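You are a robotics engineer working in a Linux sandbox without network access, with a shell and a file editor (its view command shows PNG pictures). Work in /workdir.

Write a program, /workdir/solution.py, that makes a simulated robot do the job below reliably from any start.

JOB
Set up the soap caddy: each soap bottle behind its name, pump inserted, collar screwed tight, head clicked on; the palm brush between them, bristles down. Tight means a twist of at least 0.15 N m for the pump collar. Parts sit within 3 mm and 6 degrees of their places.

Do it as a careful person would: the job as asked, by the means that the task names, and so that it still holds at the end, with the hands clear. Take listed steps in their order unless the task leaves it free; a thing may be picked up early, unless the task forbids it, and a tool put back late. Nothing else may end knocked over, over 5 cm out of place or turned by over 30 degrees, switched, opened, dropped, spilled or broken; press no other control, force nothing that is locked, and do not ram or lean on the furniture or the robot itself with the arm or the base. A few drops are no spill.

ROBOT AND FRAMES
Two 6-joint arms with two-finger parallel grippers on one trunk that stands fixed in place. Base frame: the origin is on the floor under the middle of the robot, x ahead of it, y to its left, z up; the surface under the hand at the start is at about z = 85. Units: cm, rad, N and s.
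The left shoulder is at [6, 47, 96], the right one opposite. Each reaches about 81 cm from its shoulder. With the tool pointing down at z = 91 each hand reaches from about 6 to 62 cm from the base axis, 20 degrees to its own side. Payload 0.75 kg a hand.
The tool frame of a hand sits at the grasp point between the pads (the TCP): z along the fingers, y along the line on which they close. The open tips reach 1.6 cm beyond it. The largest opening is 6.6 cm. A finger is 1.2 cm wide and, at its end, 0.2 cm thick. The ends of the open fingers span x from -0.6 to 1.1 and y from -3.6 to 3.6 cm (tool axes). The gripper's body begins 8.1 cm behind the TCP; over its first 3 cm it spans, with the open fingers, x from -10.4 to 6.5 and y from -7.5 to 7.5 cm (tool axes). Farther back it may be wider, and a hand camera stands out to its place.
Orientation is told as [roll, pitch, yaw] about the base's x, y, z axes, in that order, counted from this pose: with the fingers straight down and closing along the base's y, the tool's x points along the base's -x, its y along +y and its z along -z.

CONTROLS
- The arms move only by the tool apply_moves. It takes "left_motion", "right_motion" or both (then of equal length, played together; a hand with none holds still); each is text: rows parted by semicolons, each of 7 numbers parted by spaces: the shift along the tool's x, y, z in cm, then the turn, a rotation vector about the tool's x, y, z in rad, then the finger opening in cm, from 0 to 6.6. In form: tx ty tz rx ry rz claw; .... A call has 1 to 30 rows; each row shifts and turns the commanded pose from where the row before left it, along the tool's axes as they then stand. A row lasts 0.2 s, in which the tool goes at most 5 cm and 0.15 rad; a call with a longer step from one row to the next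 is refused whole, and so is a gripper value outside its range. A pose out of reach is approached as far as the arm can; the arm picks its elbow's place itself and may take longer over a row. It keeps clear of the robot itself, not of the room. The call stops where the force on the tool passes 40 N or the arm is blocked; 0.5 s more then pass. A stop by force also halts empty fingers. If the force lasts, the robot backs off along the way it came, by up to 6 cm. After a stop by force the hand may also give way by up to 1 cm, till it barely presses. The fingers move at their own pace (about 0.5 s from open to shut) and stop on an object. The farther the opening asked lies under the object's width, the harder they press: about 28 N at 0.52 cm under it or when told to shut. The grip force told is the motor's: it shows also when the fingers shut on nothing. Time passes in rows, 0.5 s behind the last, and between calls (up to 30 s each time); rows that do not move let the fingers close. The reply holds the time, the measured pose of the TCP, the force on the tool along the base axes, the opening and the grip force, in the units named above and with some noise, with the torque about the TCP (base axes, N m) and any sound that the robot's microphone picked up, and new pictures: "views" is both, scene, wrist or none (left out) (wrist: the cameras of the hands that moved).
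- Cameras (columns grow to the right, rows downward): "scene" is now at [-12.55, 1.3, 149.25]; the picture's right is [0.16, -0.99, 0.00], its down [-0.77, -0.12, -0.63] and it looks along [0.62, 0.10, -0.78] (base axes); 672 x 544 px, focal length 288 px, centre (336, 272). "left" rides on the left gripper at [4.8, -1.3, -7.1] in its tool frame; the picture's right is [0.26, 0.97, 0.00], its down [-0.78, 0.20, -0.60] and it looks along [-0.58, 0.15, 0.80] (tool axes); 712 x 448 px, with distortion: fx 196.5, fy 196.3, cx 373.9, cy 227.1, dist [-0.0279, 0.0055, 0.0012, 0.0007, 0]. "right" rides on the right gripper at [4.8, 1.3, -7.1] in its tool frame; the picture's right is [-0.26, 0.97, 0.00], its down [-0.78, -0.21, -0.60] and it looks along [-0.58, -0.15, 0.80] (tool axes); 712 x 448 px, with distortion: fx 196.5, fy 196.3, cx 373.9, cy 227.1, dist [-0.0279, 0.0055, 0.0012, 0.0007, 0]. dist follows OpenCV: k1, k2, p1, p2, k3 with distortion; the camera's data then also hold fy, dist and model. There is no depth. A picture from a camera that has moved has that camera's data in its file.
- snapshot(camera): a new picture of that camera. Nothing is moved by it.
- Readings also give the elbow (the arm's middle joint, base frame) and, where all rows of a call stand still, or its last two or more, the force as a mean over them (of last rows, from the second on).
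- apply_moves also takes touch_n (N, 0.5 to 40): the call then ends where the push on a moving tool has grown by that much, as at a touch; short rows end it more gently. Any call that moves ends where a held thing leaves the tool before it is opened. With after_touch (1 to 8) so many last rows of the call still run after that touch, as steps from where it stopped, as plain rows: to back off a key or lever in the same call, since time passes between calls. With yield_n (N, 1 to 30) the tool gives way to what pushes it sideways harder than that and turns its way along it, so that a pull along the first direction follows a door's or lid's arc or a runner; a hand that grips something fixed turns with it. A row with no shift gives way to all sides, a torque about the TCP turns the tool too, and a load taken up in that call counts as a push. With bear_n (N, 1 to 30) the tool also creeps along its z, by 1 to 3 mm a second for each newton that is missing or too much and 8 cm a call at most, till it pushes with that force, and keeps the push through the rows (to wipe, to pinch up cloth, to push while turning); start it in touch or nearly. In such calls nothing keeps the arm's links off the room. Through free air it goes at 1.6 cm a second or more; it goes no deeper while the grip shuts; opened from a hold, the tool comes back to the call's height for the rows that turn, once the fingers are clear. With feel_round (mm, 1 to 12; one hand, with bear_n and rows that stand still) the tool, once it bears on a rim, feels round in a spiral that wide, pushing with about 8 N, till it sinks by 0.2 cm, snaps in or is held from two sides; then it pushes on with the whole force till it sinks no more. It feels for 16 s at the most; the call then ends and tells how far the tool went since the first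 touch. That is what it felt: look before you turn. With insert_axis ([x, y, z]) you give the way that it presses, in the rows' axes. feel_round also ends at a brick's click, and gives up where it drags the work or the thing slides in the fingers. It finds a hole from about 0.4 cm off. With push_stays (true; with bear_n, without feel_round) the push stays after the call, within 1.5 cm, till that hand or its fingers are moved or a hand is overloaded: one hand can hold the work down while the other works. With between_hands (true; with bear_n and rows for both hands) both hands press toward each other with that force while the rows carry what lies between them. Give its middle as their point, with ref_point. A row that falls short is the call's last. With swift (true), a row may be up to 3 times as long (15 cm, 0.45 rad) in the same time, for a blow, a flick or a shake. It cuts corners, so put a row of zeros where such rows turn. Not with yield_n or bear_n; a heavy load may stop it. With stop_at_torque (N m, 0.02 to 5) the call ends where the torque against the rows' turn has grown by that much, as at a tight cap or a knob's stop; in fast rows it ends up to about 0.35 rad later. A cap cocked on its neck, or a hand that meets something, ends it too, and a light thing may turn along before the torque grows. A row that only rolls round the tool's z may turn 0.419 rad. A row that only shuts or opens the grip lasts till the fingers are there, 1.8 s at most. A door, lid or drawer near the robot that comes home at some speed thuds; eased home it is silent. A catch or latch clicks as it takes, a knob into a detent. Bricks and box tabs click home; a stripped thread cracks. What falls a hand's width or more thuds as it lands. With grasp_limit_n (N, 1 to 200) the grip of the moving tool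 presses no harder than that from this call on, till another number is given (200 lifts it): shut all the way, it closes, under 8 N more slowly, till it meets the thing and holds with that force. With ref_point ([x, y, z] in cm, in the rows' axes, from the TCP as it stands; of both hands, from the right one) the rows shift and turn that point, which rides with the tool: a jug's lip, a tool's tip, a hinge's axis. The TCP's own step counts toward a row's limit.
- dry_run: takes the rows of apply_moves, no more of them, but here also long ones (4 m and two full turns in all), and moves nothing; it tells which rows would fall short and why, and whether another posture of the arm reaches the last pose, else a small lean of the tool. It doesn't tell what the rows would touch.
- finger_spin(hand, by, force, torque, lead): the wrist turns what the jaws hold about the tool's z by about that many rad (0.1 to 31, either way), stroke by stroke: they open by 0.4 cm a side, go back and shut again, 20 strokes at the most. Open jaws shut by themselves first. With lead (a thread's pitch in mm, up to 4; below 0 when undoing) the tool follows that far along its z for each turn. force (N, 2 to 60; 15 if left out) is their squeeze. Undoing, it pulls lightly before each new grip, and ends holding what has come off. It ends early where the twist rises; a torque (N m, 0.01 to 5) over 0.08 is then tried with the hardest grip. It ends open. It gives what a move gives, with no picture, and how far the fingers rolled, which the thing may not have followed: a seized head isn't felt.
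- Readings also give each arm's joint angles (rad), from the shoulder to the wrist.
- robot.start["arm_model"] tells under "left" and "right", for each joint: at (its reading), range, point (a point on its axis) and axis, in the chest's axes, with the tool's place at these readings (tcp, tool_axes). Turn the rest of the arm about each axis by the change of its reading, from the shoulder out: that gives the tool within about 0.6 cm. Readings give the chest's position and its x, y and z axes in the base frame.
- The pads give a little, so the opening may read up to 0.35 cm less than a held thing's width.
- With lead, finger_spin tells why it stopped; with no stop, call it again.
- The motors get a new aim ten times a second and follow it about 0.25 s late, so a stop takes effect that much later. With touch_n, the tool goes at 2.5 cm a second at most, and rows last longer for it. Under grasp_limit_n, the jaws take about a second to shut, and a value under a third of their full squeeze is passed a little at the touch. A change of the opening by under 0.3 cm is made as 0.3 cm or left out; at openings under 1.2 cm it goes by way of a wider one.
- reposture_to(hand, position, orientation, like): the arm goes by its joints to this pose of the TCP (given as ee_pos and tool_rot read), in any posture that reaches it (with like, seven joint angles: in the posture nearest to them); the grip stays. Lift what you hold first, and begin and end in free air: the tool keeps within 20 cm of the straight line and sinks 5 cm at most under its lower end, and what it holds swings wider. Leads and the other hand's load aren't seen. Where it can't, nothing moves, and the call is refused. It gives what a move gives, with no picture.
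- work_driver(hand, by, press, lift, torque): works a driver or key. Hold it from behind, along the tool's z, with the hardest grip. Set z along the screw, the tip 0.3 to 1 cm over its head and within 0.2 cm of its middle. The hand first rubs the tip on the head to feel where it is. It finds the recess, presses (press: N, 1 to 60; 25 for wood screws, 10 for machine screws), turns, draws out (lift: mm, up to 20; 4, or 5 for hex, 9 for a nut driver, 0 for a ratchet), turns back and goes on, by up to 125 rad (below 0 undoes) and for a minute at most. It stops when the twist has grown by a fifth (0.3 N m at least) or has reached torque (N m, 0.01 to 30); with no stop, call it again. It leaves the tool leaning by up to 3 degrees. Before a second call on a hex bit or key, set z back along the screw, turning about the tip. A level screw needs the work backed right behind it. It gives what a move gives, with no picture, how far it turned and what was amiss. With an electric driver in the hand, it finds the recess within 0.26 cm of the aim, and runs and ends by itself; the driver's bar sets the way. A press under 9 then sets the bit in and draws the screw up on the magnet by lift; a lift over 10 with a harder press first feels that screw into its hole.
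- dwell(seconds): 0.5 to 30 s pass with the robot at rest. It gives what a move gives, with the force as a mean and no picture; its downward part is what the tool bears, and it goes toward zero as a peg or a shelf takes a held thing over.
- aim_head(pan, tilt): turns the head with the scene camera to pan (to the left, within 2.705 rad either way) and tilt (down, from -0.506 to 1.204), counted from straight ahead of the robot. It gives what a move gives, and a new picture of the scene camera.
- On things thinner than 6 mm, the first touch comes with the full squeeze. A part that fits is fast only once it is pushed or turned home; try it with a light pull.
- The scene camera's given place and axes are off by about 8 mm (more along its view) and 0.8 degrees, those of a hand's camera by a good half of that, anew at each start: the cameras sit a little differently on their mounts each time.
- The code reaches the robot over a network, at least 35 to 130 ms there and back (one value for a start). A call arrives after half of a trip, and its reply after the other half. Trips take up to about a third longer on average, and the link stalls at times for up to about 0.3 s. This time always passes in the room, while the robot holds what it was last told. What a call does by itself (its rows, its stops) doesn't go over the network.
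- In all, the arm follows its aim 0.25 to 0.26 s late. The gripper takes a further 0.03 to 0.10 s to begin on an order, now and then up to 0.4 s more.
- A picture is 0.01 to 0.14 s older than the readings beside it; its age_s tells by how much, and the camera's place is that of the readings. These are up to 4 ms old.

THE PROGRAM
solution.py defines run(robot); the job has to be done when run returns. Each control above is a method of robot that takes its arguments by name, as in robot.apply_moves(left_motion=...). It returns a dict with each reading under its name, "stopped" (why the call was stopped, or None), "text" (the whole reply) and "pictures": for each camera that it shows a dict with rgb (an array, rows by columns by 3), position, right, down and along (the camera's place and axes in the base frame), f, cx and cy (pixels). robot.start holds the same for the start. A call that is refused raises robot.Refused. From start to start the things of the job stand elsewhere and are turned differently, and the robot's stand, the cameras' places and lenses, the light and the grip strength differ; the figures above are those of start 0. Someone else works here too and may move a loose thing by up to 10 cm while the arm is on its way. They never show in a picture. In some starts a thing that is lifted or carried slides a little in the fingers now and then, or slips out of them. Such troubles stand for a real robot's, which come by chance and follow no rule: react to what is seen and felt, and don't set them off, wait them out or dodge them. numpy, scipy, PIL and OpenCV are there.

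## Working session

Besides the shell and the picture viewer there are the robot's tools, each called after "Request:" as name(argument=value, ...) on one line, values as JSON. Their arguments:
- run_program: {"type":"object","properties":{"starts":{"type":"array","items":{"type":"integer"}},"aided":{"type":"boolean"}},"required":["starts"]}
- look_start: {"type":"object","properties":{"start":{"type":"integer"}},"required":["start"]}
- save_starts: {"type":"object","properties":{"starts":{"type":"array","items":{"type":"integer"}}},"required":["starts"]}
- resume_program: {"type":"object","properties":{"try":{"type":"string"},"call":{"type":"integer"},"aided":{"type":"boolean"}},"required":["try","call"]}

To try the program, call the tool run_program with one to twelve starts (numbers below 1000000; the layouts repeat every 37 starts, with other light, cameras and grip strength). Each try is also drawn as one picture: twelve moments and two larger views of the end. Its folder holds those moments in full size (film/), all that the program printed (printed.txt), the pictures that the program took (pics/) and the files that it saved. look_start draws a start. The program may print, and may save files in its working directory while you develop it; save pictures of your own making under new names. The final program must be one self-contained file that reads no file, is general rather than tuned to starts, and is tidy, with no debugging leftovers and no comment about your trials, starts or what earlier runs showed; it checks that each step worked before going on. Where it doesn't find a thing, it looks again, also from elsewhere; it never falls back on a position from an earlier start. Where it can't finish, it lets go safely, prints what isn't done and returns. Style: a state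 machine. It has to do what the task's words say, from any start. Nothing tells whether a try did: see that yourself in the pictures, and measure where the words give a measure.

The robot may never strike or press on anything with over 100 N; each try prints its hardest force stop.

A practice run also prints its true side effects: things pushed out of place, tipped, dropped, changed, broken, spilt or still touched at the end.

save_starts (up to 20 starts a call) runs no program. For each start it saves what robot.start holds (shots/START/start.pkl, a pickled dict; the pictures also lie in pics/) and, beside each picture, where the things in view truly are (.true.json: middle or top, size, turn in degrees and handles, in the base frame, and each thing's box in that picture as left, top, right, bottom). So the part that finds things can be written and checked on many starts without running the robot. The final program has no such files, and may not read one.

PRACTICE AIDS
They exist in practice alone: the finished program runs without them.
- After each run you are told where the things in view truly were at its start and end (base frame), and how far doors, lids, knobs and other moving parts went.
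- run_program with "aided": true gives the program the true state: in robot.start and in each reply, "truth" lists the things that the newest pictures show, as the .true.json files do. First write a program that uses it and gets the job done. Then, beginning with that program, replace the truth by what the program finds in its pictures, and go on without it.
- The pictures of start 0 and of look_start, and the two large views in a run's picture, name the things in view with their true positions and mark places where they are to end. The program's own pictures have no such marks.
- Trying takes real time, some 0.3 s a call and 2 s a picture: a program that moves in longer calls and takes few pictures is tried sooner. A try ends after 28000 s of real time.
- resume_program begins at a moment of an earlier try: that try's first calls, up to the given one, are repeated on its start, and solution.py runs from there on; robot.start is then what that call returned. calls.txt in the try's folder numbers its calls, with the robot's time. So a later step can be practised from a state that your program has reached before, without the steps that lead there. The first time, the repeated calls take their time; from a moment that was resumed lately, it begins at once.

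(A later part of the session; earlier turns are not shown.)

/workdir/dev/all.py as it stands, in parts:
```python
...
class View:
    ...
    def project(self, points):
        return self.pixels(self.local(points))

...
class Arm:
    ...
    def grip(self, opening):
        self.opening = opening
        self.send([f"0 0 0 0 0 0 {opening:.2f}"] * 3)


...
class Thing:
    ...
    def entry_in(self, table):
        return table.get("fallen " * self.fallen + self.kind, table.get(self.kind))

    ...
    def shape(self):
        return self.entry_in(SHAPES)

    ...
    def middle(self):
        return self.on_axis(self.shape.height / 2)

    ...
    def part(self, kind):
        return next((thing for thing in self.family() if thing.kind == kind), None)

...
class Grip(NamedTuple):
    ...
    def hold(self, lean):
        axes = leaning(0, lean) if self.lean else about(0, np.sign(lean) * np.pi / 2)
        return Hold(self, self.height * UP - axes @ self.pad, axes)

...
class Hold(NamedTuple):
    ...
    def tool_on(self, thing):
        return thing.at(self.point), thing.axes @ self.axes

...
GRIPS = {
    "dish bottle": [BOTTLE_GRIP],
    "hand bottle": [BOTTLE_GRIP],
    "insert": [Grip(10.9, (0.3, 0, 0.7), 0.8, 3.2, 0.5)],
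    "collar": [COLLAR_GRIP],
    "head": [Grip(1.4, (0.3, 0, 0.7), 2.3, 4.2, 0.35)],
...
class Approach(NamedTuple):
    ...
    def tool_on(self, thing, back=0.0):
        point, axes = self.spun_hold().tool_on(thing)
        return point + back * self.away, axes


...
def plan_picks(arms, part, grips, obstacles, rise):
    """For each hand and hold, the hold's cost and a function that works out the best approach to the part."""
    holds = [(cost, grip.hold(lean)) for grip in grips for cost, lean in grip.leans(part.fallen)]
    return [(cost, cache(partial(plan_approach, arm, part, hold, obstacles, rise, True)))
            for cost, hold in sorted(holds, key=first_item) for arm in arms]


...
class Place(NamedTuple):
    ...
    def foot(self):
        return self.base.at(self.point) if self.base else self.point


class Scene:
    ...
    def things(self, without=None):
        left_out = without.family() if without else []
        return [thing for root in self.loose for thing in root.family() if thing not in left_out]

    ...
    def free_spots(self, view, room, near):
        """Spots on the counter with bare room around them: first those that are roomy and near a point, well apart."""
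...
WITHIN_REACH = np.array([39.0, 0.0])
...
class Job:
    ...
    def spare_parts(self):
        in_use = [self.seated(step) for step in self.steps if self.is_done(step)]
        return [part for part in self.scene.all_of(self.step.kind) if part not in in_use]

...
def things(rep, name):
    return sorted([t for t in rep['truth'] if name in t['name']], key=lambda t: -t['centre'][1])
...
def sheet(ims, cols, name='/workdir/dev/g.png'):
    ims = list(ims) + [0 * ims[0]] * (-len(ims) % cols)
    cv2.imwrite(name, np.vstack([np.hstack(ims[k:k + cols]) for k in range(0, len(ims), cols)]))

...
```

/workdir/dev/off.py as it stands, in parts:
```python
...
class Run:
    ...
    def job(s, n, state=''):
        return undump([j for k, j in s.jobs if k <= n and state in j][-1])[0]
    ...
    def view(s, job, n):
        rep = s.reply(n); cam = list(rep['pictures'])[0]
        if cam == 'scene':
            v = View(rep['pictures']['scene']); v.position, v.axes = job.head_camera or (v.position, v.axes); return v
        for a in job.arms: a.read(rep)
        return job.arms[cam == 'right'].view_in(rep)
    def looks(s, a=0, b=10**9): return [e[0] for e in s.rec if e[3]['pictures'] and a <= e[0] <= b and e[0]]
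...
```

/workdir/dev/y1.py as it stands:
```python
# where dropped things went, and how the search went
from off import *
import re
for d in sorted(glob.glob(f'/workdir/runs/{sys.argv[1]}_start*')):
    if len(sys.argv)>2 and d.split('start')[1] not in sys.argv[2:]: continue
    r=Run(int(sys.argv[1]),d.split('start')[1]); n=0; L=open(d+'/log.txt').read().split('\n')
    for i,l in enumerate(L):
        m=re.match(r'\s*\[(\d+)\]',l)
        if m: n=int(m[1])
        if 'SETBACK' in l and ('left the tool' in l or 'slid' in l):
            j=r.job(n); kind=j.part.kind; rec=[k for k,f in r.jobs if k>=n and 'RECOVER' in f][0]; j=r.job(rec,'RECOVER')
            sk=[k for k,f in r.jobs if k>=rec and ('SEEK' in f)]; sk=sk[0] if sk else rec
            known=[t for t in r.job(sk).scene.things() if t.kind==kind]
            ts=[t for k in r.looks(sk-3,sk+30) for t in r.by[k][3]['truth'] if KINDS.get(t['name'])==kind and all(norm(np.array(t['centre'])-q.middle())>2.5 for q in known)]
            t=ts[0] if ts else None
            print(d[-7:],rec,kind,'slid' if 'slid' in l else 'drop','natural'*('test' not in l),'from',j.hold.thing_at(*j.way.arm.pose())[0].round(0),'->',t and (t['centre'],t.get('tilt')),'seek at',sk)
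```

Request:
run_program(starts=[52,189,123,207,102,17,14,136,167,133], aided=true)

```text
start 52: the program ran to its end; ended at 1392 s after 653 calls; force stops 0; side effects: none; picture: runs/038_start52/film.png
truly, at the start (base frame, cm): soap caddy middle [45.0, 9.8, 86.5], turned -77.0 degrees; dish soap bottle middle [39.9, 41.1, 90.8], turned -106.0 degrees; pump insert middle [48.0, -9.9, 91.9], turned -92.0 degrees; hand soap bottle middle [40.5, 32.5, 90.8], turned -64.0 degrees; pump insert middle [47.7, -15.5, 91.9], turned -92.0 degrees; palm brush middle [35.1, -12.9, 88.7], turned 156.0 degrees; pump collar middle [32.1, 16.6, 85.9], turned -168.0 degrees; pump head middle [34.3, 9.8, 86.1], turned -55.0 degrees; pump collar middle [31.7, 24.8, 85.9], turned -163.0 degrees; pump head middle [33.5, 1.8, 86.1], turned -101.0 degrees; pump stand middle [47.9, -12.7, 89.7], turned -92.0 degrees; scrubbing brush middle [60.7, 33.1, 89.2], turned -20.0 degrees
truly, at the end (base frame, cm): soap caddy middle [45.0, 9.8, 86.5], turned -77.0 degrees; dish soap bottle middle [43.3, 17.1, 91.6], turned -137.0 degrees; hand soap bottle middle [46.6, 2.5, 91.6], turned -88.0 degrees; pump insert middle [46.6, 2.5, 94.9], turned -102.0 degrees; palm brush middle [35.1, -12.9, 88.7], turned 156.0 degrees; pump collar middle [43.3, 17.1, 97.1], turned 177.0 degrees; pump head middle [43.8, 9.7, 88.1], turned 66.0 degrees; pump collar middle [46.6, 2.5, 97.1], turned -46.0 degrees; pump head middle [42.5, 18.0, 100.9], turned -141.0 degrees; sink stopper middle [59.0, 45.0, 86.9], turned -90.0 degrees; cream soup bowl middle [89.1, 42.8, 97.8], turned -90.0 degrees; scrubbing brush middle [60.7, 33.1, 89.2], turned -20.0 degrees; cream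 soup bowl middle [89.1, 42.7, 96.4], turned -90.0 degrees; cream soup bowl middle [89.1, 42.8, 95.1], turned -90.0 degrees; green sink strainer middle [68.6, 72.6, 81.8], turned -90.0 degrees; cream soup bowl middle [89.2, 42.8, 93.7], turned -90.0 degrees
truly, parts that move: rice cooker heat dial turns from 210 (shut) to 0 (open) degrees: 210 at the start, 210 to 210 on the way, 210 at the end; left store cupboard door turns from 0 (shut) to 108 (open) degrees: 0 at the start, 0 to 0 on the way, 0 at the end; right store cupboard door turns from 0 (shut) to 108 (open) degrees: 0 at the start, 0 to 0 on the way, 0 at the end
Setback in SEAT: the held thing left the tool (test)
Setback in CARRY: the held thing left the tool (test)
Setback in SEEK: no head is in sight

start 189: the program ran to its end; ended at 1364 s after 665 calls; force stops 0; side effects: none; picture: runs/038_start189/film.png
truly, at the start (base frame, cm): soap caddy middle [46.3, -4.2, 86.5], turned -98.0 degrees; dish soap bottle middle [34.8, 18.0, 90.8], turned 76.0 degrees; pump insert middle [45.6, -24.3, 91.9], turned -102.0 degrees; hand soap bottle middle [46.3, 12.7, 90.8], turned 97.0 degrees; pump insert middle [44.4, -29.8, 91.9], turned -102.0 degrees; palm brush middle [35.2, -37.7, 88.7], turned -173.0 degrees; pump collar middle [31.3, -0.8, 85.9], turned -72.0 degrees; pump head middle [36.4, -6.8, 86.1], turned -89.0 degrees; pump collar middle [34.5, 11.1, 85.9], turned -100.0 degrees; pump head middle [33.9, -14.2, 86.1], turned 110.0 degrees; pump stand middle [45.0, -27.1, 89.7], turned -102.0 degrees; scrubbing brush middle [60.7, 18.1, 89.2], turned -20.0 degrees; rice cooker heat dial middle [73.3, -26.0, 90.2], turned to 210.0 degrees (shut 210.0, open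 0.0); dish cloth middle [66.2, -8.2, 85.3], its own corners [[52.5, 4.0, 85.5], [53.8, -20.9, 85.3], [78.8, -20.0, 85.5], [77.7, 5.0, 85.4]], 100% lying open; sink stopper middle [59.0, 30.0, 86.9], turned -90.0 degrees
truly, at the end (base frame, cm): soap caddy middle [46.1, -4.3, 86.5], turned -98.0 degrees; dish soap bottle middle [47.1, 3.1, 91.6], turned 78.0 degrees; pump insert middle [47.0, 3.1, 94.9], turned -175.0 degrees; hand soap bottle middle [45.0, -11.7, 91.6], turned 151.0 degrees; pump insert middle [45.0, -11.7, 94.9], turned -94.0 degrees; palm brush middle [46.1, -4.4, 89.5], turned 60.0 degrees; pump collar middle [47.1, 3.1, 97.1], turned -75.0 degrees; pump head middle [46.1, 3.8, 100.9], turned -130.0 degrees; pump collar middle [45.0, -11.7, 97.1], turned -134.0 degrees; pump head middle [45.9, -11.0, 100.8], turned 129.0 degrees; pump stand middle [45.0, -27.1, 89.7], turned -102.0 degrees; sink stopper middle [59.0, 30.0, 86.9], turned -90.0 degrees
truly, parts that move: rice cooker heat dial turns from 210 (shut) to 0 (open) degrees: 210 at the start, 210 to 210 on the way, 210 at the end; left store cupboard door turns from 0 (shut) to 108 (open) degrees: 0 at the start, 0 to 0 on the way, 0 at the end; right store cupboard door turns from 0 (shut) to 108 (open) degrees: 0 at the start, 0 to 0 on the way, 0 at the end
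Setback in CARRY: the held thing left the tool (test)
Setback in LET_GO: the insert does not sit in its place
Setback in CARRY: the held thing left the tool (test)

start 123: the program ran to its end; ended at 973 s after 237 calls; force stops 0; side effects: none; picture: runs/038_start123/film.png
truly, at the start (base frame, cm): soap caddy middle [45.8, 9.3, 86.5], turned -103.0 degrees; dish soap bottle middle [38.4, 36.3, 90.8], turned 48.0 degrees; pump insert middle [34.5, -10.7, 91.9], turned -61.0 degrees; hand soap bottle middle [41.2, 27.2, 90.8], turned 165.0 degrees; pump insert middle [37.3, -15.6, 91.9], turned -61.0 degrees; palm brush middle [54.9, -15.1, 88.7], turned 3.0 degrees; pump collar middle [32.0, 8.9, 85.9], turned -119.0 degrees; pump head middle [34.5, 1.2, 86.1], turned -106.0 degrees; pump collar middle [33.6, 19.6, 85.9], turned -71.0 degrees; pump head middle [35.3, -3.9, 86.1], turned -95.0 degrees; pump stand middle [35.9, -13.2, 89.7], turned -61.0 degrees; scrubbing brush middle [60.7, 28.1, 89.2], turned -20.0 degrees
truly, at the end (base frame, cm): soap caddy middle [45.8, 9.3, 86.5], turned -104.0 degrees; dish soap bottle middle [47.6, 16.6, 91.6], turned 28.0 degrees; pump insert middle [31.6, -4.8, 91.0], turned 107.0 degrees; hand soap bottle middle [41.2, 27.2, 90.8], turned 165.0 degrees; pump insert middle [37.2, -15.7, 91.9], turned -60.0 degrees; palm brush middle [54.9, -15.1, 88.7], turned 3.0 degrees; pump collar middle [32.0, 8.9, 85.9], turned -119.0 degrees; pump head middle [34.5, 1.2, 86.1], turned -106.0 degrees; pump collar middle [33.6, 19.6, 85.9], turned -71.0 degrees; pump head middle [35.3, -3.9, 86.1], turned -95.0 degrees; sink stopper middle [59.0, 40.0, 86.9], turned -90.0 degrees; scrubbing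 brush middle [60.7, 28.1, 89.2], turned -20.0 degrees; green sink strainer middle [68.6, 67.6, 81.8], turned -90.0 degrees; pump stand middle [35.9, -13.2, 89.7], turned -60.0 degrees; cream soup bowl middle [89.2, 37.8, 97.8], turned -90.0 degrees; cream soup bowl middle [89.2, 37.7, 96.4], turned -90.0 degrees
truly, parts that move: rice cooker heat dial turns from 210 (shut) to 0 (open) degrees: 210 at the start, 210 to 210 on the way, 210 at the end; green box clasp turns from 0 (shut) to 150 (open) degrees: 14 at the start, 14 to 14 on the way, 14 at the end; steel cooking tweezers arm turns from 0 (shut) to 3 (open) degrees: 0.1 at the start, 0.1 to 0.1 on the way, 0.1 at the end
Setback in CARRY: the held thing left the tool (test)
Setback in SEEK: no insert is in sight

start 207: the program ran to its end; ended at 1206 s after 651 calls; force stops 0; side effects: none; picture: runs/038_start207/film.png
truly, at the start (base frame, cm): soap caddy middle [46.4, 17.4, 86.5], turned -82.0 degrees; dish soap bottle middle [33.7, 43.8, 90.8], turned 136.0 degrees; pump insert middle [50.7, -6.1, 91.9], turned -113.0 degrees; hand soap bottle middle [43.9, 36.0, 90.8], turned 141.0 degrees; pump insert middle [48.5, -11.3, 91.9], turned -113.0 degrees; palm brush middle [38.0, -12.5, 88.7], turned -45.0 degrees; pump collar middle [34.7, 21.1, 85.9], turned 83.0 degrees; pump head middle [32.8, 11.7, 86.1], turned -102.0 degrees; pump collar middle [32.7, 28.5, 85.9], turned -119.0 degrees; pump head middle [34.9, 6.5, 86.1], turned -80.0 degrees; pump stand middle [49.6, -8.7, 89.7], turned -113.0 degrees; scrubbing brush middle [60.7, 38.1, 89.2], turned -20.0 degrees; sink stopper middle [59.0, 50.0, 86.9], turned -90.0 degrees; dish cloth middle [66.2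, 11.8, 85.3], its own corners [[52.5, 24.0, 85.5], [53.8, -0.9, 85.3], [78.8, 0.1, 85.5], [77.7, 25.0, 85.4]], 100% lying open
truly, at the end (base frame, cm): soap caddy middle [46.4, 17.3, 86.5], turned -82.0 degrees; dish soap bottle middle [45.4, 24.7, 91.6], turned 118.0 degrees; hand soap bottle middle [47.3, 9.9, 91.6], turned 122.0 degrees; pump insert middle [47.3, 9.8, 94.9], turned 92.0 degrees; palm brush middle [57.7, 2.2, 87.4], turned 48.0 degrees; pump collar middle [45.4, 24.7, 97.1], turned 103.0 degrees; pump head middle [44.3, 25.2, 100.9], turned -121.0 degrees; pump collar middle [47.3, 9.9, 97.1], turned -137.0 degrees; pump head middle [46.4, 10.6, 100.9], turned -130.0 degrees; scrubbing brush middle [60.7, 38.1, 89.2], turned -20.0 degrees; sink stopper middle [59.0, 50.0, 86.9], turned -90.0 degrees
truly, parts that move: rice cooker heat dial turns from 210 (shut) to 0 (open) degrees: 210 at the start, 210 to 210 on the way, 210 at the end; left store cupboard door turns from 0 (shut) to 108 (open) degrees: 0 at the start, 0 to 0 on the way, 0 at the end; right store cupboard door turns from 0 (shut) to 108 (open) degrees: 0 at the start, 0 to 0 on the way, 0 at the end
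Setback in CARRY: the held thing left the tool (test)
Setback in CARRY: the held thing left the tool (test)
Setback in PLAN: no hand can take the brush as it lies
Setback in PLAN: no hand can take the brush as it lies
Setback in PLAN: no hand can take the brush as it lies
Setback in PLAN: no hand can take the brush as it lies
Setback in PLAN: no hand can take the brush as it lies
Setback in PLAN: no hand can take the brush as it lies
Setback in PLAN: no hand can take the brush as it lies
Not done: seat the brush

start 102: the program ran to its end; ended at 603 s after 226 calls; force stops 0; side effects: none; picture: runs/038_start102/film.png
truly, at the start (base frame, cm): soap caddy middle [54.8, 2.0, 86.5], turned -86.0 degrees; dish soap bottle middle [51.3, 32.5, 90.8], turned -114.0 degrees; pump insert middle [56.5, -21.1, 91.9], turned -103.0 degrees; hand soap bottle middle [53.0, 23.4, 90.8], turned 18.0 degrees; pump insert middle [55.2, -26.6, 91.9], turned -103.0 degrees; palm brush middle [45.4, -22.7, 88.7], turned 172.0 degrees; pump collar middle [41.8, 4.5, 85.9], turned -95.0 degrees; pump head middle [43.6, -1.3, 86.1], turned -104.0 degrees; pump collar middle [42.7, 15.0, 85.9], turned -91.0 degrees; pump head middle [46.4, -7.4, 86.1], turned -97.0 degrees; pump stand middle [55.8, -23.9, 89.7], turned -103.0 degrees
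truly, at the end (base frame, cm): soap caddy middle [54.8, 2.0, 86.5], turned -86.0 degrees; dish soap bottle middle [54.2, 9.5, 91.6], turned -134.0 degrees; pump insert middle [56.4, -21.2, 91.9], turned -103.0 degrees; hand soap bottle middle [55.4, -5.6, 91.6], turned 89.0 degrees; pump insert middle [67.4, -10.0, 86.4], turned -73.0 degrees; palm brush middle [54.9, 2.0, 89.5], turned 152.0 degrees; pump collar middle [41.8, 4.5, 85.9], turned -95.0 degrees; pump head middle [43.6, -1.3, 86.1], turned -104.0 degrees; pump collar middle [42.7, 15.0, 85.9], turned -91.0 degrees; pump head middle [46.4, -7.4, 86.1], turned -97.0 degrees; pump stand middle [55.8, -23.9, 89.7], turned -103.0 degrees
truly, parts that move: rice cooker heat dial turns from 210 (shut) to 0 (open) degrees: 210 at the start, 210 to 210 on the way, 210 at the end; green box clasp turns from 0 (shut) to 150 (open) degrees: 14 at the start, 14 to 14 on the way, 14 at the end
Setback in CARRY: the held thing left the tool (test)
Setback in PLAN: no hand can take the insert as it lies
Setback in PLAN: no hand can take the insert as it lies
Setback in PLAN: no hand can take the insert as it lies
Setback in PLAN: no hand can take the insert as it lies
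Setback in PLAN: no hand can take the insert as it lies
Setback in PLAN: no hand can take the insert as it lies
Setback in PLAN: no hand can take the insert as it lies
Setback in PLAN: no hand can take the insert as it lies
Setback in PLAN: no hand can take the insert as it lies
Setback in PLAN: no hand can take the insert as it lies
Setback in PLAN: no hand can take the insert as it lies
Setback in PLAN: no hand can take the insert as it lies
Setback in PLAN: no hand can take the insert as it lies
Setback in PLAN: no hand can take the insert as it lies
Setback in PLAN: no hand can take the insert as it lies
Not done: seat the insert of the dish bottle
Not done: seat the collar of the dish bottle
Not done: tighten the collar of the dish bottle
Not done: seat the insert of the hand bottle
Not done: seat the collar of the hand bottle
Not done: tighten the collar of the hand bottle
Not done: seat the head of the dish bottle
Not done: click the head of the dish bottle
Not done: seat the head of the hand bottle
Not done: click the head of the hand bottle

start 17: the program ran to its end; ended at 1407 s after 746 calls; force stops 0; side effects: none; picture: runs/038_start17/film.png
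truly, at the start (base frame, cm): soap caddy middle [50.5, 15.5, 86.5], turned -96.0 degrees; dish soap bottle middle [38.7, 41.7, 90.8], turned -36.0 degrees; pump insert middle [49.8, -7.5, 91.9], turned -91.0 degrees; hand soap bottle middle [47.5, 33.9, 90.8], turned 100.0 degrees; pump insert middle [49.6, -13.1, 91.9], turned -91.0 degrees; palm brush middle [37.1, -11.8, 88.7], turned 50.0 degrees; pump collar middle [39.3, 14.7, 85.9], turned -104.0 degrees; pump head middle [39.5, 4.0, 86.1], turned -88.0 degrees; pump collar middle [36.2, 29.3, 85.9], turned -130.0 degrees; pump head middle [38.2, -2.2, 86.1], turned 164.0 degrees; pump stand middle [49.7, -10.3, 89.7], turned -91.0 degrees; scrubbing brush middle [65.7, 33.1, 89.2], turned -20.0 degrees; sink stopper middle [64.0, 45.0, 86.9], turned -90.0 degrees
truly, at the end (base frame, cm): soap caddy middle [50.4, 15.2, 86.5], turned -96.0 degrees; dish soap bottle middle [51.3, 22.7, 91.6], turned 147.0 degrees; pump insert middle [51.3, 22.7, 94.9], turned 76.0 degrees; hand soap bottle middle [49.6, 7.8, 91.6], turned 70.0 degrees; pump insert middle [49.7, 7.8, 94.9], turned -161.0 degrees; palm brush middle [50.5, 15.2, 89.5], turned -75.0 degrees; pump collar middle [49.6, 7.8, 97.1], turned -100.0 degrees; pump head middle [48.8, 8.6, 100.9], turned -131.0 degrees; pump collar middle [51.3, 22.7, 97.1], turned -133.0 degrees; pump head middle [50.6, 23.6, 100.9], turned -141.0 degrees; scrubbing brush middle [65.7, 33.1, 89.2], turned -20.0 degrees; sink stopper middle [64.0, 45.0, 86.9], turned -90.0 degrees
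truly, parts that move: rice cooker heat dial turns from 210 (shut) to 0 (open) degrees: 210 at the start, 210 to 210 on the way, 210 at the end; left store cupboard door turns from 0 (shut) to 108 (open) degrees: 0 at the start, 0 to 0 on the way, 0 at the end; right store cupboard door turns from 0 (shut) to 108 (open) degrees: 0 at the start, 0 to 0 on the way, 0 at the end
Setback in PICK: the held thing left the tool (test)
Setback in CARRY: the held thing left the tool (test)

start 14: the program ran to its end; ended at 904 s after 221 calls; force stops 0; side effects: none; picture: runs/038_start14/film.png
truly, at the start (base frame, cm): soap caddy middle [57.7, 0.6, 86.5], turned -92.0 degrees; dish soap bottle middle [52.2, 33.7, 90.8], turned -64.0 degrees; pump insert middle [47.9, -15.9, 91.9], turned -69.0 degrees; hand soap bottle middle [54.5, 19.7, 90.8], turned -105.0 degrees; pump insert middle [49.9, -21.1, 91.9], turned -69.0 degrees; palm brush middle [73.5, -25.2, 88.7], turned 178.0 degrees; pump collar middle [40.6, 8.8, 85.9], turned -96.0 degrees; pump head middle [46.2, -1.8, 86.1], turned -178.0 degrees; pump collar middle [46.1, 12.5, 85.9], turned -165.0 degrees; pump head middle [48.9, -8.3, 86.1], turned -102.0 degrees; pump stand middle [48.9, -18.5, 89.7], turned -69.0 degrees
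truly, at the end (base frame, cm): soap caddy middle [57.7, 0.6, 86.5], turned -92.0 degrees; dish soap bottle middle [57.9, 8.1, 91.6], turned -64.0 degrees; hand soap bottle middle [54.5, 19.7, 90.8], turned -105.0 degrees; pump insert middle [49.9, -21.1, 91.9], turned -69.0 degrees; palm brush middle [73.5, -25.2, 88.7], turned 178.0 degrees; pump collar middle [40.6, 8.8, 85.9], turned -96.0 degrees; pump head middle [46.2, -1.8, 86.1], turned -178.0 degrees; pump collar middle [46.1, 12.5, 85.9], turned -165.0 degrees; pump head middle [48.9, -8.3, 86.1], turned -102.0 degrees; sink stopper middle [69.0, 35.0, 86.9], turned -90.0 degrees; scrubbing brush middle [70.7, 23.1, 89.2], turned -20.0 degrees; pump stand middle [48.9, -18.5, 89.7], turned -69.0 degrees; cream soup bowl middle [99.1, 32.8, 97.8], turned -90.0 degrees; cream soup bowl middle [99.1, 32.7, 96.4], turned -90.0 degrees
truly, parts that move: rice cooker heat dial turns from 210 (shut) to 0 (open) degrees: 210 at the start, 210 to 210 on the way, 210 at the end; green box clasp turns from 0 (shut) to 150 (open) degrees: 14 at the start, 14 to 14 on the way, 14 at the end
Setback in CARRY: the held thing left the tool (test)
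Setback in SEEK: no insert is in sight

start 136: the program ran to its end; ended at 1802 s after 805 calls; force stops 0; side effects: sc brush on the floor; picture: runs/038_start136/film.png
truly, at the start (base frame, cm): soap caddy middle [45.2, 4.3, 86.5], turned 95.0 degrees; dish soap bottle middle [36.8, 31.9, 90.8], turned 118.0 degrees; pump insert middle [39.9, -18.2, 91.9], turned -89.0 degrees; hand soap bottle middle [46.2, 23.5, 90.8], turned -112.0 degrees; pump insert middle [40.0, -23.8, 91.9], turned -89.0 degrees; palm brush middle [31.7, -25.0, 88.7], turned 61.0 degrees; pump collar middle [36.6, 3.3, 85.9], turned -171.0 degrees; pump head middle [31.6, -2.3, 86.1], turned -93.0 degrees; pump collar middle [35.2, 10.6, 85.9], turned 138.0 degrees; pump head middle [34.8, -6.9, 86.1], turned 104.0 degrees; pump stand middle [39.9, -21.0, 89.7], turned -89.0 degrees; scrubbing brush middle [60.7, 23.1, 89.2], turned -20.0 degrees
truly, at the end (base frame, cm): soap caddy middle [45.1, 4.2, 86.5], turned 95.0 degrees; dish soap bottle middle [45.7, -3.3, 91.6], turned -28.0 degrees; pump insert middle [44.5, 11.8, 94.9], turned 1.0 degrees; hand soap bottle middle [44.5, 11.7, 91.6], turned -127.0 degrees; pump insert middle [45.6, -3.3, 94.9], turned -83.0 degrees; pump collar middle [44.5, 11.7, 97.1], turned -174.0 degrees; pump head middle [43.4, 12.2, 100.9], turned -109.0 degrees; pump collar middle [45.7, -3.3, 97.1], turned 101.0 degrees; pump head middle [46.3, -4.4, 100.8], turned 32.0 degrees; pump stand middle [39.8, -20.7, 89.7], turned -89.0 degrees; sink stopper middle [59.0, 35.0, 86.9], turned -90.0 degrees; green sink strainer middle [68.6, 62.6, 81.8], turned -90.0 degrees
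truly, parts that move: rice cooker heat dial turns from 210 (shut) to 0 (open) degrees: 210 at the start, 210 to 210 on the way, 210 at the end; left store cupboard door turns from 0 (shut) to 108 (open) degrees: 0 at the start, 0 to 0 on the way, 0 at the end; right store cupboard door turns from 0 (shut) to 108 (open) degrees: 0 at the start, 0 to 0 on the way, 0 at the end; green box clasp turns from 0 (shut) to 150 (open) degrees: 14 at the start, 14 to 14 on the way, 14 at the end
Setback in CARRY: the held thing left the tool (test)
Setback in CARRY: the held thing left the tool (test)
Setback in SEEK: no brush is in sight

start 167: the program ran to its end; ended at 1511 s after 745 calls; force stops 0; side effects: none; picture: runs/038_start167/film.png
truly, at the start (base frame, cm): soap caddy middle [46.9, 7.6, 86.5], turned -94.0 degrees; dish soap bottle middle [40.3, 40.2, 90.8], turned 63.0 degrees; pump insert middle [34.5, -11.2, 91.9], turned -57.0 degrees; hand soap bottle middle [36.7, 24.5, 90.8], turned -74.0 degrees; pump insert middle [37.5, -15.9, 91.9], turned -57.0 degrees; palm brush middle [48.1, -24.5, 88.7], turned 70.0 degrees; pump collar middle [31.6, 9.4, 85.9], turned 52.0 degrees; pump head middle [32.3, 1.2, 86.1], turned -102.0 degrees; pump collar middle [38.9, 13.4, 85.9], turned -79.0 degrees; pump head middle [36.5, -3.8, 86.1], turned -84.0 degrees; pump stand middle [36.0, -13.6, 89.7], turned -57.0 degrees; scrubbing brush middle [60.7, 28.1, 89.2], turned -20.0 degrees; sink stopper middle [59.0, 40.0, 86.9], turned -90.0 degrees; dish cloth middle [66.2, 1.8, 85.3], its own corners [[52.5, 14.0, 85.5], [53.8, -10.9, 85.3], [78.8, -9.9, 85.5], [77.7, 15.0, 85.4]], 100% lying open
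truly, at the end (base frame, cm): soap caddy middle [47.0, 7.7, 86.5], turned -94.0 degrees; dish soap bottle middle [47.5, 15.2, 91.6], turned 35.0 degrees; pump insert middle [47.6, 15.2, 94.9], turned -46.0 degrees; hand soap bottle middle [46.6, 0.1, 91.6], turned -85.0 degrees; pump insert middle [46.5, 0.2, 94.9], turned -57.0 degrees; palm brush middle [47.1, 7.7, 89.5], turned -119.0 degrees; pump collar middle [47.5, 15.2, 97.1], turned 62.0 degrees; pump head middle [48.6, 14.4, 100.8], turned 50.0 degrees; pump collar middle [46.6, 0.1, 97.1], turned -111.0 degrees; pump head middle [45.4, 0.6, 100.8], turned -112.0 degrees; pump stand middle [36.0, -13.6, 89.7], turned -57.0 degrees; sink stopper middle [59.0, 40.0, 86.9], turned -90.0 degrees; scrubbing brush middle [60.7, 28.1, 89.2], turned -20.0 degrees
truly, parts that move: rice cooker heat dial turns from 210 (shut) to 0 (open) degrees: 210 at the start, 210 to 210 on the way, 210 at the end; right store cupboard door turns from 0 (shut) to 108 (open) degrees: 0 at the start, 0 to 0 on the way, 0 at the end; left store cupboard door turns from 0 (shut) to 108 (open) degrees: 0 at the start, 0 to 0 on the way, 0 at the end
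Setback in SEAT: the held thing left the tool (test)
Setback in CARRY: the held thing left the tool (test)

start 133: the program ran to its end; ended at 1626 s after 715 calls; force stops 0; side effects: none; picture: runs/038_start133/film.png
truly, at the start (base frame, cm): soap caddy middle [46.4, 17.4, 86.5], turned -82.0 degrees; dish soap bottle middle [33.7, 43.7, 90.8], turned 136.0 degrees; pump insert middle [50.7, -6.1, 91.9], turned -113.0 degrees; hand soap bottle middle [43.9, 36.0, 90.8], turned 141.0 degrees; pump insert middle [48.5, -11.3, 91.9], turned -113.0 degrees; palm brush middle [38.0, -12.5, 88.7], turned -45.0 degrees; pump collar middle [34.7, 21.1, 85.9], turned 83.0 degrees; pump head middle [32.8, 11.7, 86.1], turned -102.0 degrees; pump collar middle [32.7, 28.5, 85.9], turned -119.0 degrees; pump head middle [34.9, 6.5, 86.1], turned -80.0 degrees; pump stand middle [49.6, -8.7, 89.7], turned -113.0 degrees; scrubbing brush middle [60.7, 38.1, 89.2], turned -20.0 degrees; sink stopper middle [59.0, 50.0, 86.9], turned -90.0 degrees
truly, at the end (base frame, cm): soap caddy middle [46.4, 17.4, 86.5], turned -82.0 degrees; dish soap bottle middle [45.3, 24.8, 91.6], turned 127.0 degrees; pump insert middle [45.4, 24.9, 94.9], turned -178.0 degrees; hand soap bottle middle [47.4, 10.0, 91.6], turned 112.0 degrees; pump insert middle [47.4, 10.1, 94.9], turned 122.0 degrees; palm brush middle [38.0, -12.5, 88.7], turned -45.0 degrees; pump collar middle [45.3, 24.8, 97.1], turned 110.0 degrees; pump head middle [44.2, 25.3, 100.9], turned -110.0 degrees; pump collar middle [47.4, 10.0, 97.1], turned -143.0 degrees; pump head middle [47.2, 18.0, 88.1], turned 66.0 degrees; sink stopper middle [59.0, 50.0, 86.9], turned -90.0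 degrees; scrubbing brush middle [60.7, 38.1, 89.2], turned -20.0 degrees
truly, parts that move: rice cooker heat dial turns from 210 (shut) to 0 (open) degrees: 210 at the start, 210 to 210 on the way, 210 at the end; left store cupboard door turns from 0 (shut) to 108 (open) degrees: 0 at the start, 0 to 0 on the way, 0 at the end; right store cupboard door turns from 0 (shut) to 108 (open) degrees: 0 at the start, 0 to 0 on the way, 0 at the end
Setback in CARRY: the held thing left the tool (test)
Setback in SEAT: the held thing left the tool (test)
Setback in SEEK: no head is in sight
```

```bash
cd /workdir; python3 dev/y1.py 038 | cut -c1-150; for s in 52 133 123 14; do echo == $s; grep "identify\|INDUCED" runs/038_start$s/log.txt | cut -c1-120 | tail -16 | head -9; done
```

```text
tart102 94 insert drop  from [ 47. -11.  99.] -> ([67.4, -10.0, 86.4], 84) seek at 99
tart123 90 insert drop  from [ 32.  -5. 102.] -> ([31.6, -4.8, 91.0], 180) seek at 95
tart133 348 insert drop  from [ 48. -12.  98.] -> ([64.4, -1.9, 86.1], 87) seek at 353
tart133 618 head drop  from [ 47.  11. 102.] -> ([47.2, 18.0, 88.1], 90) seek at 623
tart136 479 head drop  from [ 50.  -3. 103.] -> ([62.3, -3.1, 86.6], 179) seek at 484
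tart136 728 brush drop  from [42.  1. 99.] -> ([2.0, -35.5, 3.7], 0) seek at 733
start14 94 insert drop  from [ 45. -10. 101.] -> ([19.5, 7.8, 5.5], 84) seek at 99
tart167 440 head drop  from [ 48.  15. 102.] -> ([30.1, 3.5, 86.1], 180) seek at 445
tart167 642 brush drop  from [ 36.  -8. 102.] -> ([47.5, -6.4, 87.2], 92) seek at 647
start17 326 insert drop  from [ 49. -13.  96.] -> ([49.6, -13.0, 91.9], 0) seek at 333
start17 639 brush drop  from [ 36. -13.  93.] -> ([35.2, -19.5, 87.2], 92) seek at 646
tart189 94 insert drop  from [ 44. -12.  98.] -> ([49.3, -14.5, 86.0], 84) seek at 99
tart189 610 brush drop  from [ 35. -37.  91.] -> ([35.2, -37.3, 88.7], 0) seek at 615
tart207 344 insert drop  from [45.  2. 99.] -> ([55.0, 6.5, 86.3], 81) seek at 349
tart207 620 brush drop  from [ 51.  11. 105.] -> ([57.7, 2.2, 87.4], 97) seek at 625
start52 486 head drop  from [ 44.  18. 102.] -> ([48.6, 38.5, 86.1], 0) seek at 491
start52 563 head drop  from [ 46.   6. 106.] -> ([43.8, 9.7, 88.1], 138) seek at 568
== 52
  INDUCED DROP head [ 43.7  17.7 103.9] 0.0
  [499] identify head 4 [44. 18. 85.] 12.0 0.24 [48.   8.  88.9] tilt 1
  [507] identify head 4 [49. 38. 85.] 12.0 0.87 [49.1 38.  86.1] tilt 2
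  [515] identify head 4 [49. 38. 85.] 2.5 0.84 [49.1 38.  86.2] tilt 1
  INDUCED DROP head [ 45.9   5.9 108.1] 0.0
  [576] identify head 4 [46.  6. 85.] 12.0 0.19 [45.2  0.3 89.3] tilt 87
  [584] identify head 4 [57. 46. 85.] 12.0 0.2 [60.6 44.8 86. ] tilt 1
  [592] identify head 4 [38.  0. 85.] 12.0 0.19 [ 47.    3.1 100.8] tilt 0
  [600] identify head 4 [38. 20. 85.] 12.0 0.22 [47.2 15.4 89.1] tilt 0
== 133
  INDUCED DROP insert [ 49.8  -9.7 108.9] 0.0
  [362] identify insert 4 [ 49. -10.  85.] 12.0 0.19 [59.9 -3.4 86. ] tilt 88
  [373] identify insert 4 [65. -1. 85.] 12.0 0.74 [64.4 -1.1 86.3] tilt 88
  [382] identify insert 4 [64. -1. 85.] 2.5 0.74 [64.4 -1.2 86.2] tilt 87
  INDUCED DROP head [ 47.3  10.7 104. ] 0.0
  [631] identify head 4 [47. 11. 85.] 12.0 0.23 [45.5  8.  89.1] tilt 88
  [640] identify head 4 [57. 52. 85.] 12.0 0.22 [60.2 49.8 86.1] tilt 2
  [649] identify head 4 [38.  0. 85.] 12.0 0.25 [49.2  8.2 89.2] tilt 91
  [658] identify head 4 [38. 20. 85.] 12.0 0.14 [42.9 20.5 89.2] tilt 90
== 123
  INDUCED DROP insert [ 31.8  -4.2 113.5] 0.0
  [105] identify insert 4 [32. -4. 85.] 12.0 0.27 [41.3  7.4 88.5] tilt 84
  [115] identify insert 4 [63. 56. 85.] 12.0 0.22 [63.  59.3 85.7] tilt 98
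  [123] identify insert 4 [51. 60. 85.] 12.0 0.29 [60.2 58.5 86. ] tilt 81
  [131] identify insert 4 [58. 56. 85.] 12.0 0.3 [63.3 60.1 87.1] tilt 105
  [141] identify insert 4 [47. 17. 85.] 12.0 0.21 [48.3  7.7 89. ] tilt 82
  [149] identify insert 4 [42. 27. 85.] 12.0 0.21 [45.1  5.1 89. ] tilt 107
  [158] identify insert 4 [ 34. -11.  85.] 12.0 0.19 [ 34.5 -10.6  91.9] tilt 0
  [168] identify insert 4 [38.  0. 85.] 12.0 0.28 [ 34.6 -10.5  91.9] tilt 0
== 14
  INDUCED DROP insert [ 47.  -11.2 111.7] 0.0
  [108] identify insert 4 [ 46. -11.  85.] 12.0 0.24 [35.5 -7.6 85.2] tilt 87
  [117] identify insert 4 [63. 60. 85.] 12.0 0.25 [63.1 61.9 85.4] tilt 85
  [125] identify insert 4 [31. 59. 85.] 12.0 0.18 [57.8  8.7 94.8] tilt 0
  [133] identify insert 4 [58.  8. 85.] 12.0 0.21 [59.8 -3.3 88.7] tilt 85
  [142] identify insert 4 [55. 20. 85.] 12.0 0.16 [ 48.  -15.4  92. ] tilt 0
  [151] identify insert 4 [ 48. -16.  85.] 12.0 0.23 [54.2 -3.9 88.6] tilt 100
  [161] identify insert 4 [38.  0. 85.] 12.0 0.22 [35.7  0.2 85.6] tilt 91
  [172] identify insert 4 [38. 20. 85.] 12.0 0.18 [32.4  9.2 86. ] tilt 83
```

```bash
cd /workdir; python3 - <<'E'
import sys; sys.path.insert(0,'/workdir/dev')
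from off import *
ims=[]
for s,a,p in ((52,568,(43.8,9.7,88.1)),(133,623,(47.2,18,88.1))):
    r=Run(38,s); j=r.job(a,'SEEK')
    for n in r.looks(a+1,a+9)[:4]:
        v=r.view(j,n); u=v.project(np.array(p)).round().astype(int); im=cv2.copyMakeBorder(v.rgb[...,::-1],60,60,60,60,0); u=np.clip(u,0,[711,447])
        ims.append(cv2.resize(im[u[1]:u[1]+120,u[0]:u[0]+120],(356,356),interpolation=cv2.INTER_CUBIC))
    print([t for t in r.by[n][3]['truth'] if 'head' in t['name']])
sheet(ims,4)
E
```

```text
[{'name': 'pump head', 'centre': [43.8, 9.7, 88.1], 'size': [2.4, 4.8, 2.2], 'yaw': 66.0, 'tilt': 138, 'foot_top_z': [85.4, 90.7]}, {'name': 'pump head', 'centre': [42.5, 18.0, 100.9], 'size': [2.4, 4.8, 2.2], 'yaw': -141.0, 'tilt': 0, 'foot_top_z': [99.8, 102.0]}]
[{'name': 'pump head', 'centre': [44.2, 25.3, 100.9], 'size': [2.4, 4.8, 2.2], 'yaw': -110.0, 'tilt': 1, 'foot_top_z': [99.7, 102.0]}, {'name': 'pump head', 'centre': [47.2, 18.0, 88.1], 'size': [2.4, 4.8, 2.2], 'yaw': 66.0, 'tilt': 90, 'foot_top_z': [85.5, 90.8]}]
```

View /workdir/dev/g.png

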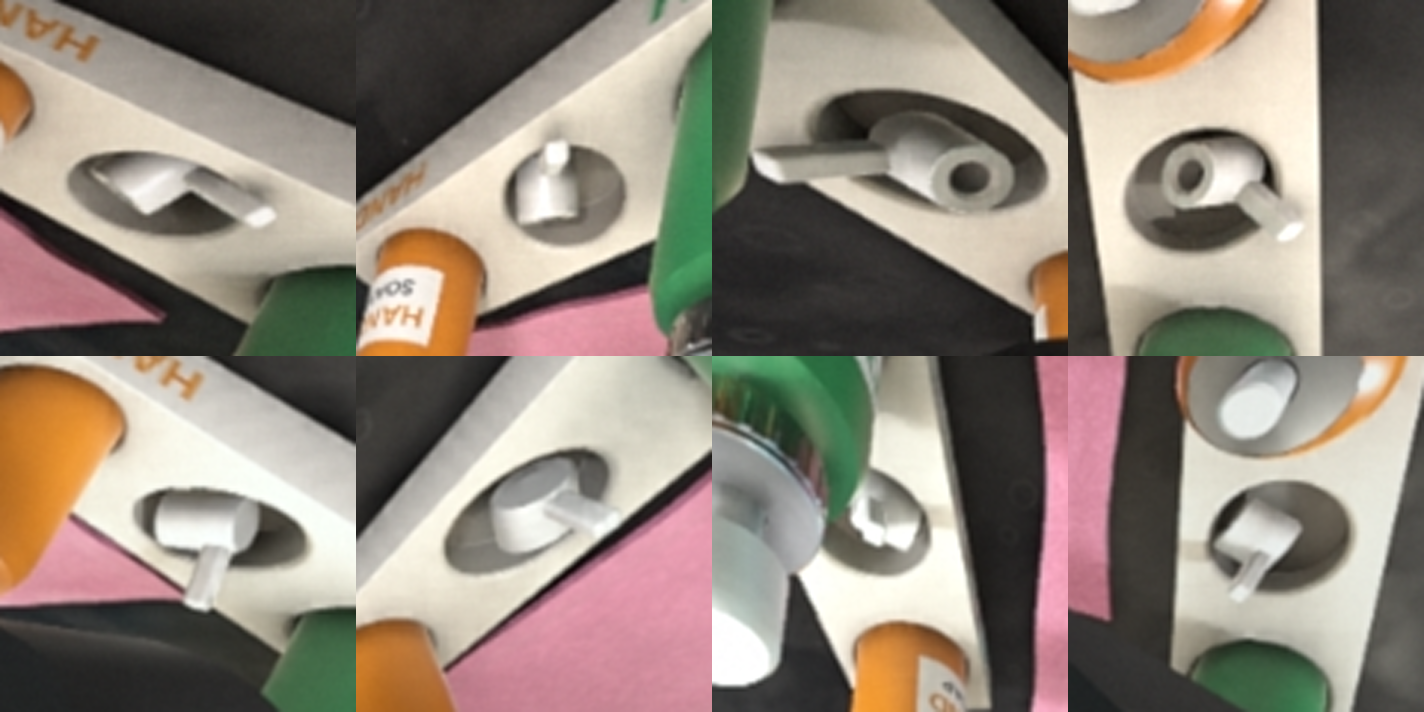

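```bash
cd /workdir; ls runs | cut -c1-3 | sort -u | tr '\n' ' '; cat dev/y1.py; for r in 020 021 022 023 024 025 026 027 028 029 030; do python3 dev/y1.py $r 2>/dev/null | sed "s/^/$r /" | cut -c1-110; done | sort -k4,4 | grep -v " slid "
```

```text
002 004 005 006 007 008 009 010 011 012 013 014 015 016 017 018 019 020 021 022 023 024 025 026 027 028 029 030 031 038 # where dropped things went, and how the search went
from off import *
import re
for d in sorted(glob.glob(f'/workdir/runs/{sys.argv[1]}_start*')):
    if len(sys.argv)>2 and d.split('start')[1] not in sys.argv[2:]: continue
    r=Run(int(sys.argv[1]),d.split('start')[1]); n=0; L=open(d+'/log.txt').read().split('\n')
    for i,l in enumerate(L):
        m=re.match(r'\s*\[(\d+)\]',l)
        if m: n=int(m[1])
        if 'SETBACK' in l and ('left the tool' in l or 'slid' in l):
            j=r.job(n); kind=j.part.kind; rec=[k for k,f in r.jobs if k>=n and 'RECOVER' in f][0]; j=r.job(rec,'RECOVER')
            sk=[k for k,f in r.jobs if k>=rec and ('SEEK' in f)]; sk=sk[0] if sk else rec
            known=[t for t in r.job(sk).scene.things() if t.kind==kind]
            ts=[t for k in r.looks(sk-3,sk+30) for t in r.by[k][3]['truth'] if KINDS.get(t['name'])==kind and all(norm(np.array(t['centre'])-q.middle())>2.5 for q in known)]
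            t=ts[0] if ts else None
            print(d[-7:],rec,kind,'slid' if 'slid' in l else 'drop','natural'*('test' not in l),'from',j.hold.thing_at(*j.way.arm.pose())[0].round(0),'->',t and (t['centre'],t.get('tilt')),'seek at',sk)
027 start14 798 brush drop natural from [50.  3. 91.] -> ([41.5, 17.0, 88.7], 180) seek at 803
029 start28 649 brush drop natural from [ 47. -18. 100.] -> ([43.9, -11.9, 87.2], 92) seek at 656
030 _start4 694 brush drop  from [ 27. -41.  92.] -> ([-28.5, -3.3, 2.2], 92) seek at 699
030 _start8 647 brush drop  from [ 39.  15. 105.] -> ([37.4, 15.5, 88.7], 0) seek at 652
030 start10 1049 brush drop natural from [32. 12. 98.] -> ([32.5, 13.0, 87.2], 92) seek at 1054
030 start10 891 brush drop  from [ 44. -23. 100.] -> ([52.5, -34.5, 87.2], 92) seek at 896
030 _start1 314 collar drop  from [ 44.  11. 103.] -> ([102.9, 13.9, 86.7], 90) seek at 319
030 _start2 138 collar drop  from [ 50.   4. 103.] -> ([53.7, 2.8, 86.4], 1) seek at 143
030 _start6 441 collar drop  from [38. 21. 91.] -> ([18.7, 19.7, 1.7], 90) seek at 446
030 _start7 354 collar drop  from [35. 20. 98.] -> ([35.3, 20.2, 85.9], 0) seek at 359
030 start10 129 collar drop  from [ 48.   5. 103.] -> ([45.7, 3.8, 88.9], 0) seek at 134
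030 _start1 61 dish bottle drop  from [40.  8. 95.] -> ([40.2, 8.3, 93.8], 0) seek at 66
030 _start6 56 dish bottle drop  from [53. 10. 92.] -> ([37.3, 11.7, 90.8], 0) seek at 75
030 _start2 306 hand bottle drop  from [42. 17. 91.] -> ([43.7, 18.2, 90.8], 0) seek at 311
030 _start8 245 hand bottle drop  from [45.  5. 92.] -> ([55.2, 10.7, 88.0], 90) seek at 250
030 _start4 490 head drop  from [ 45. -11. 102.] -> ([67.4, -13.6, 86.4], 91) seek at 495
030 _start7 594 head drop  from [ 42.   1. 102.] -> ([30.3, 5.8, 86.1], 0) seek at 599
027 start25 85 insert drop natural from [ 40. -18.  95.] -> ([39.9, -18.3, 91.9], 0) seek at 90
030 _start0 92 insert drop  from [ 52. -10. 101.] -> ([60.4, -12.6, 86.3], 83) seek at 99
030 _start5 298 insert drop  from [ 52. -19.  99.] -> ([52.3, -21.1, 94.4], 25) seek at 303
030 _start9 93 insert drop  from [ 50. -15.  99.] -> ([47.5, -9.7, 88.7], 90) seek at 98
030 start10 383 insert drop natural from [48. -5. 99.] -> ([48.9, -19.1, 86.0], 84) seek at 388
```

```bash
cd /workdir; cat > dev/y8.py <<'E'
from off import *
def why(run,s,n):
    r=Run(run,s); j=r.job(n,'CHOOSE'); part=[p for p in j.spare_parts() if p.fallen][0]; others=j.scene.things(part)
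    print(s,part.kind,part.middle().round(1),'axis',part.axes[:,2].round(2),[(t.kind[:5],t.foot[:2].round(0).tolist()) for t in j.scene.loose])
    for obst,name in ((others,'all'),([],'none')):
        picks=plan_picks(j.arms,part,part.entry_in(GRIPS),obst,3.0)
        res=sorted([(p().cost+c,c,p().arm.name,p().hold.grip.height,np.degrees(p().spin).round(),p().tool_on(part)[1][:,2].round(2).tolist()) for c,p in picks],key=first_item)
        print(name,[x for x in res if np.isfinite(x[0])][:4])
    near = WITHIN_REACH + [0, 0.4 * part.foot[1]]
    print('spots',np.array(j.scene.free_spots(j.overview, 5.0 + part.shape.height / 4, near)[:7])[:,:2].tolist())
for a in sys.argv[1:]: why(*map(int,a.split(',')))
E
grep -n "PLAN" runs/038_start207/log.txt | tail -2; grep -n "PLAN" runs/038_start102/log.txt | sed -n 4p; python3 dev/y8.py 38,207,645 38,102,140
```

```text
411:[649] PLAN seat the brush t=None cpu=227
417:[650] PLAN seat the brush t=None cpu=230
74:[139] PLAN seat the insert of the dish bottle t=None cpu=208
207 brush [57.9  2.5 87.4] axis [-0.72  0.68 -0.11] [('caddy', [47.0, 17.0]), ('stand', [50.0, -9.0]), ('scrub', [59.0, 38.0]), ('brush', [61.0, -0.0])]
all []
none [(np.float64(0.04088271917846105), np.float64(0.0), 'left', 6.1, np.float64(-180.0), [0.43, -0.4, -0.81]), (np.float64(0.9859765550712072), np.float64(0.5999999999999999), 'left', 2.8, np.float64(-180.0), [0.53, -0.51, -0.68]), (np.float64(1.0423034110932945), np.float64(0.29999999999999993), 'left', 6.1, np.float64(-170.0), [0.44, -0.6, -0.67]), (np.float64(1.4057813857475416), np.float64(0.0), 'left', 6.1, np.float64(10.0), [0.32, -0.51, -0.8])]
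spots [[37.5, -1.5], [34.5, 1.5], [34.5, -4.5], [34.5, 6.0], [34.5, -9.0], [33.0, 10.5], [39.0, -6.0]]
102 insert [66.8 -9.8 86.2] axis [-0.93 -0.35  0.1 ] [('caddy', [54.0, 2.0]), ('stand', [55.0, -24.0]), ('hand ', [52.0, 24.0]), ('brush', [46.0, -23.0]), ('colla', [42.0, 4.0]), ('colla', [42.0, 15.0]), ('head', [44.0, -2.0]), ('head', [47.0, -8.0]), ('scrub', [68.0, 24.0]), ('inser', [72.0, -8.0])]
all [(np.float64(5.132463262201571), np.float64(1.0499999999999998), 'right', 7.0, np.float64(170.0), [0.5, 0.32, -0.8]), (np.float64(5.452318846485618), np.float64(1.35), 'right', 3.5, np.float64(-180.0), [0.68, 0.25, -0.68]), (np.float64(5.9116638130356085), np.float64(0.3000000000000001), 'right', 10.6, np.float64(-180.0), [0.38, 0.14, -0.91])]
none [(np.float64(0.16376927743245578), np.float64(1.6653345369377348e-16), 'right', 10.6, np.float64(170.0), [0.5, 0.32, -0.8]), (np.float64(0.5869629634929674), np.float64(1.6653345369377348e-16), 'right', 10.6, np.float64(0.0), [0.54, 0.2, -0.81]), (np.float64(0.990507144215591), np.float64(0.29999999999999993), 'right', 10.6, np.float64(-170.0), [0.72, 0.16, -0.67]), (np.float64(1.7870007820666785), np.float64(0.3000000000000001), 'right', 10.6, np.float64(160.0), [0.28, 0.42, -0.86])]
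spots [[42.0, 31.5], [42.0, 27.0], [45.0, 34.5], [49.5, 36.0], [42.0, 37.5], [54.0, 36.0], [46.5, 39.0]]
```

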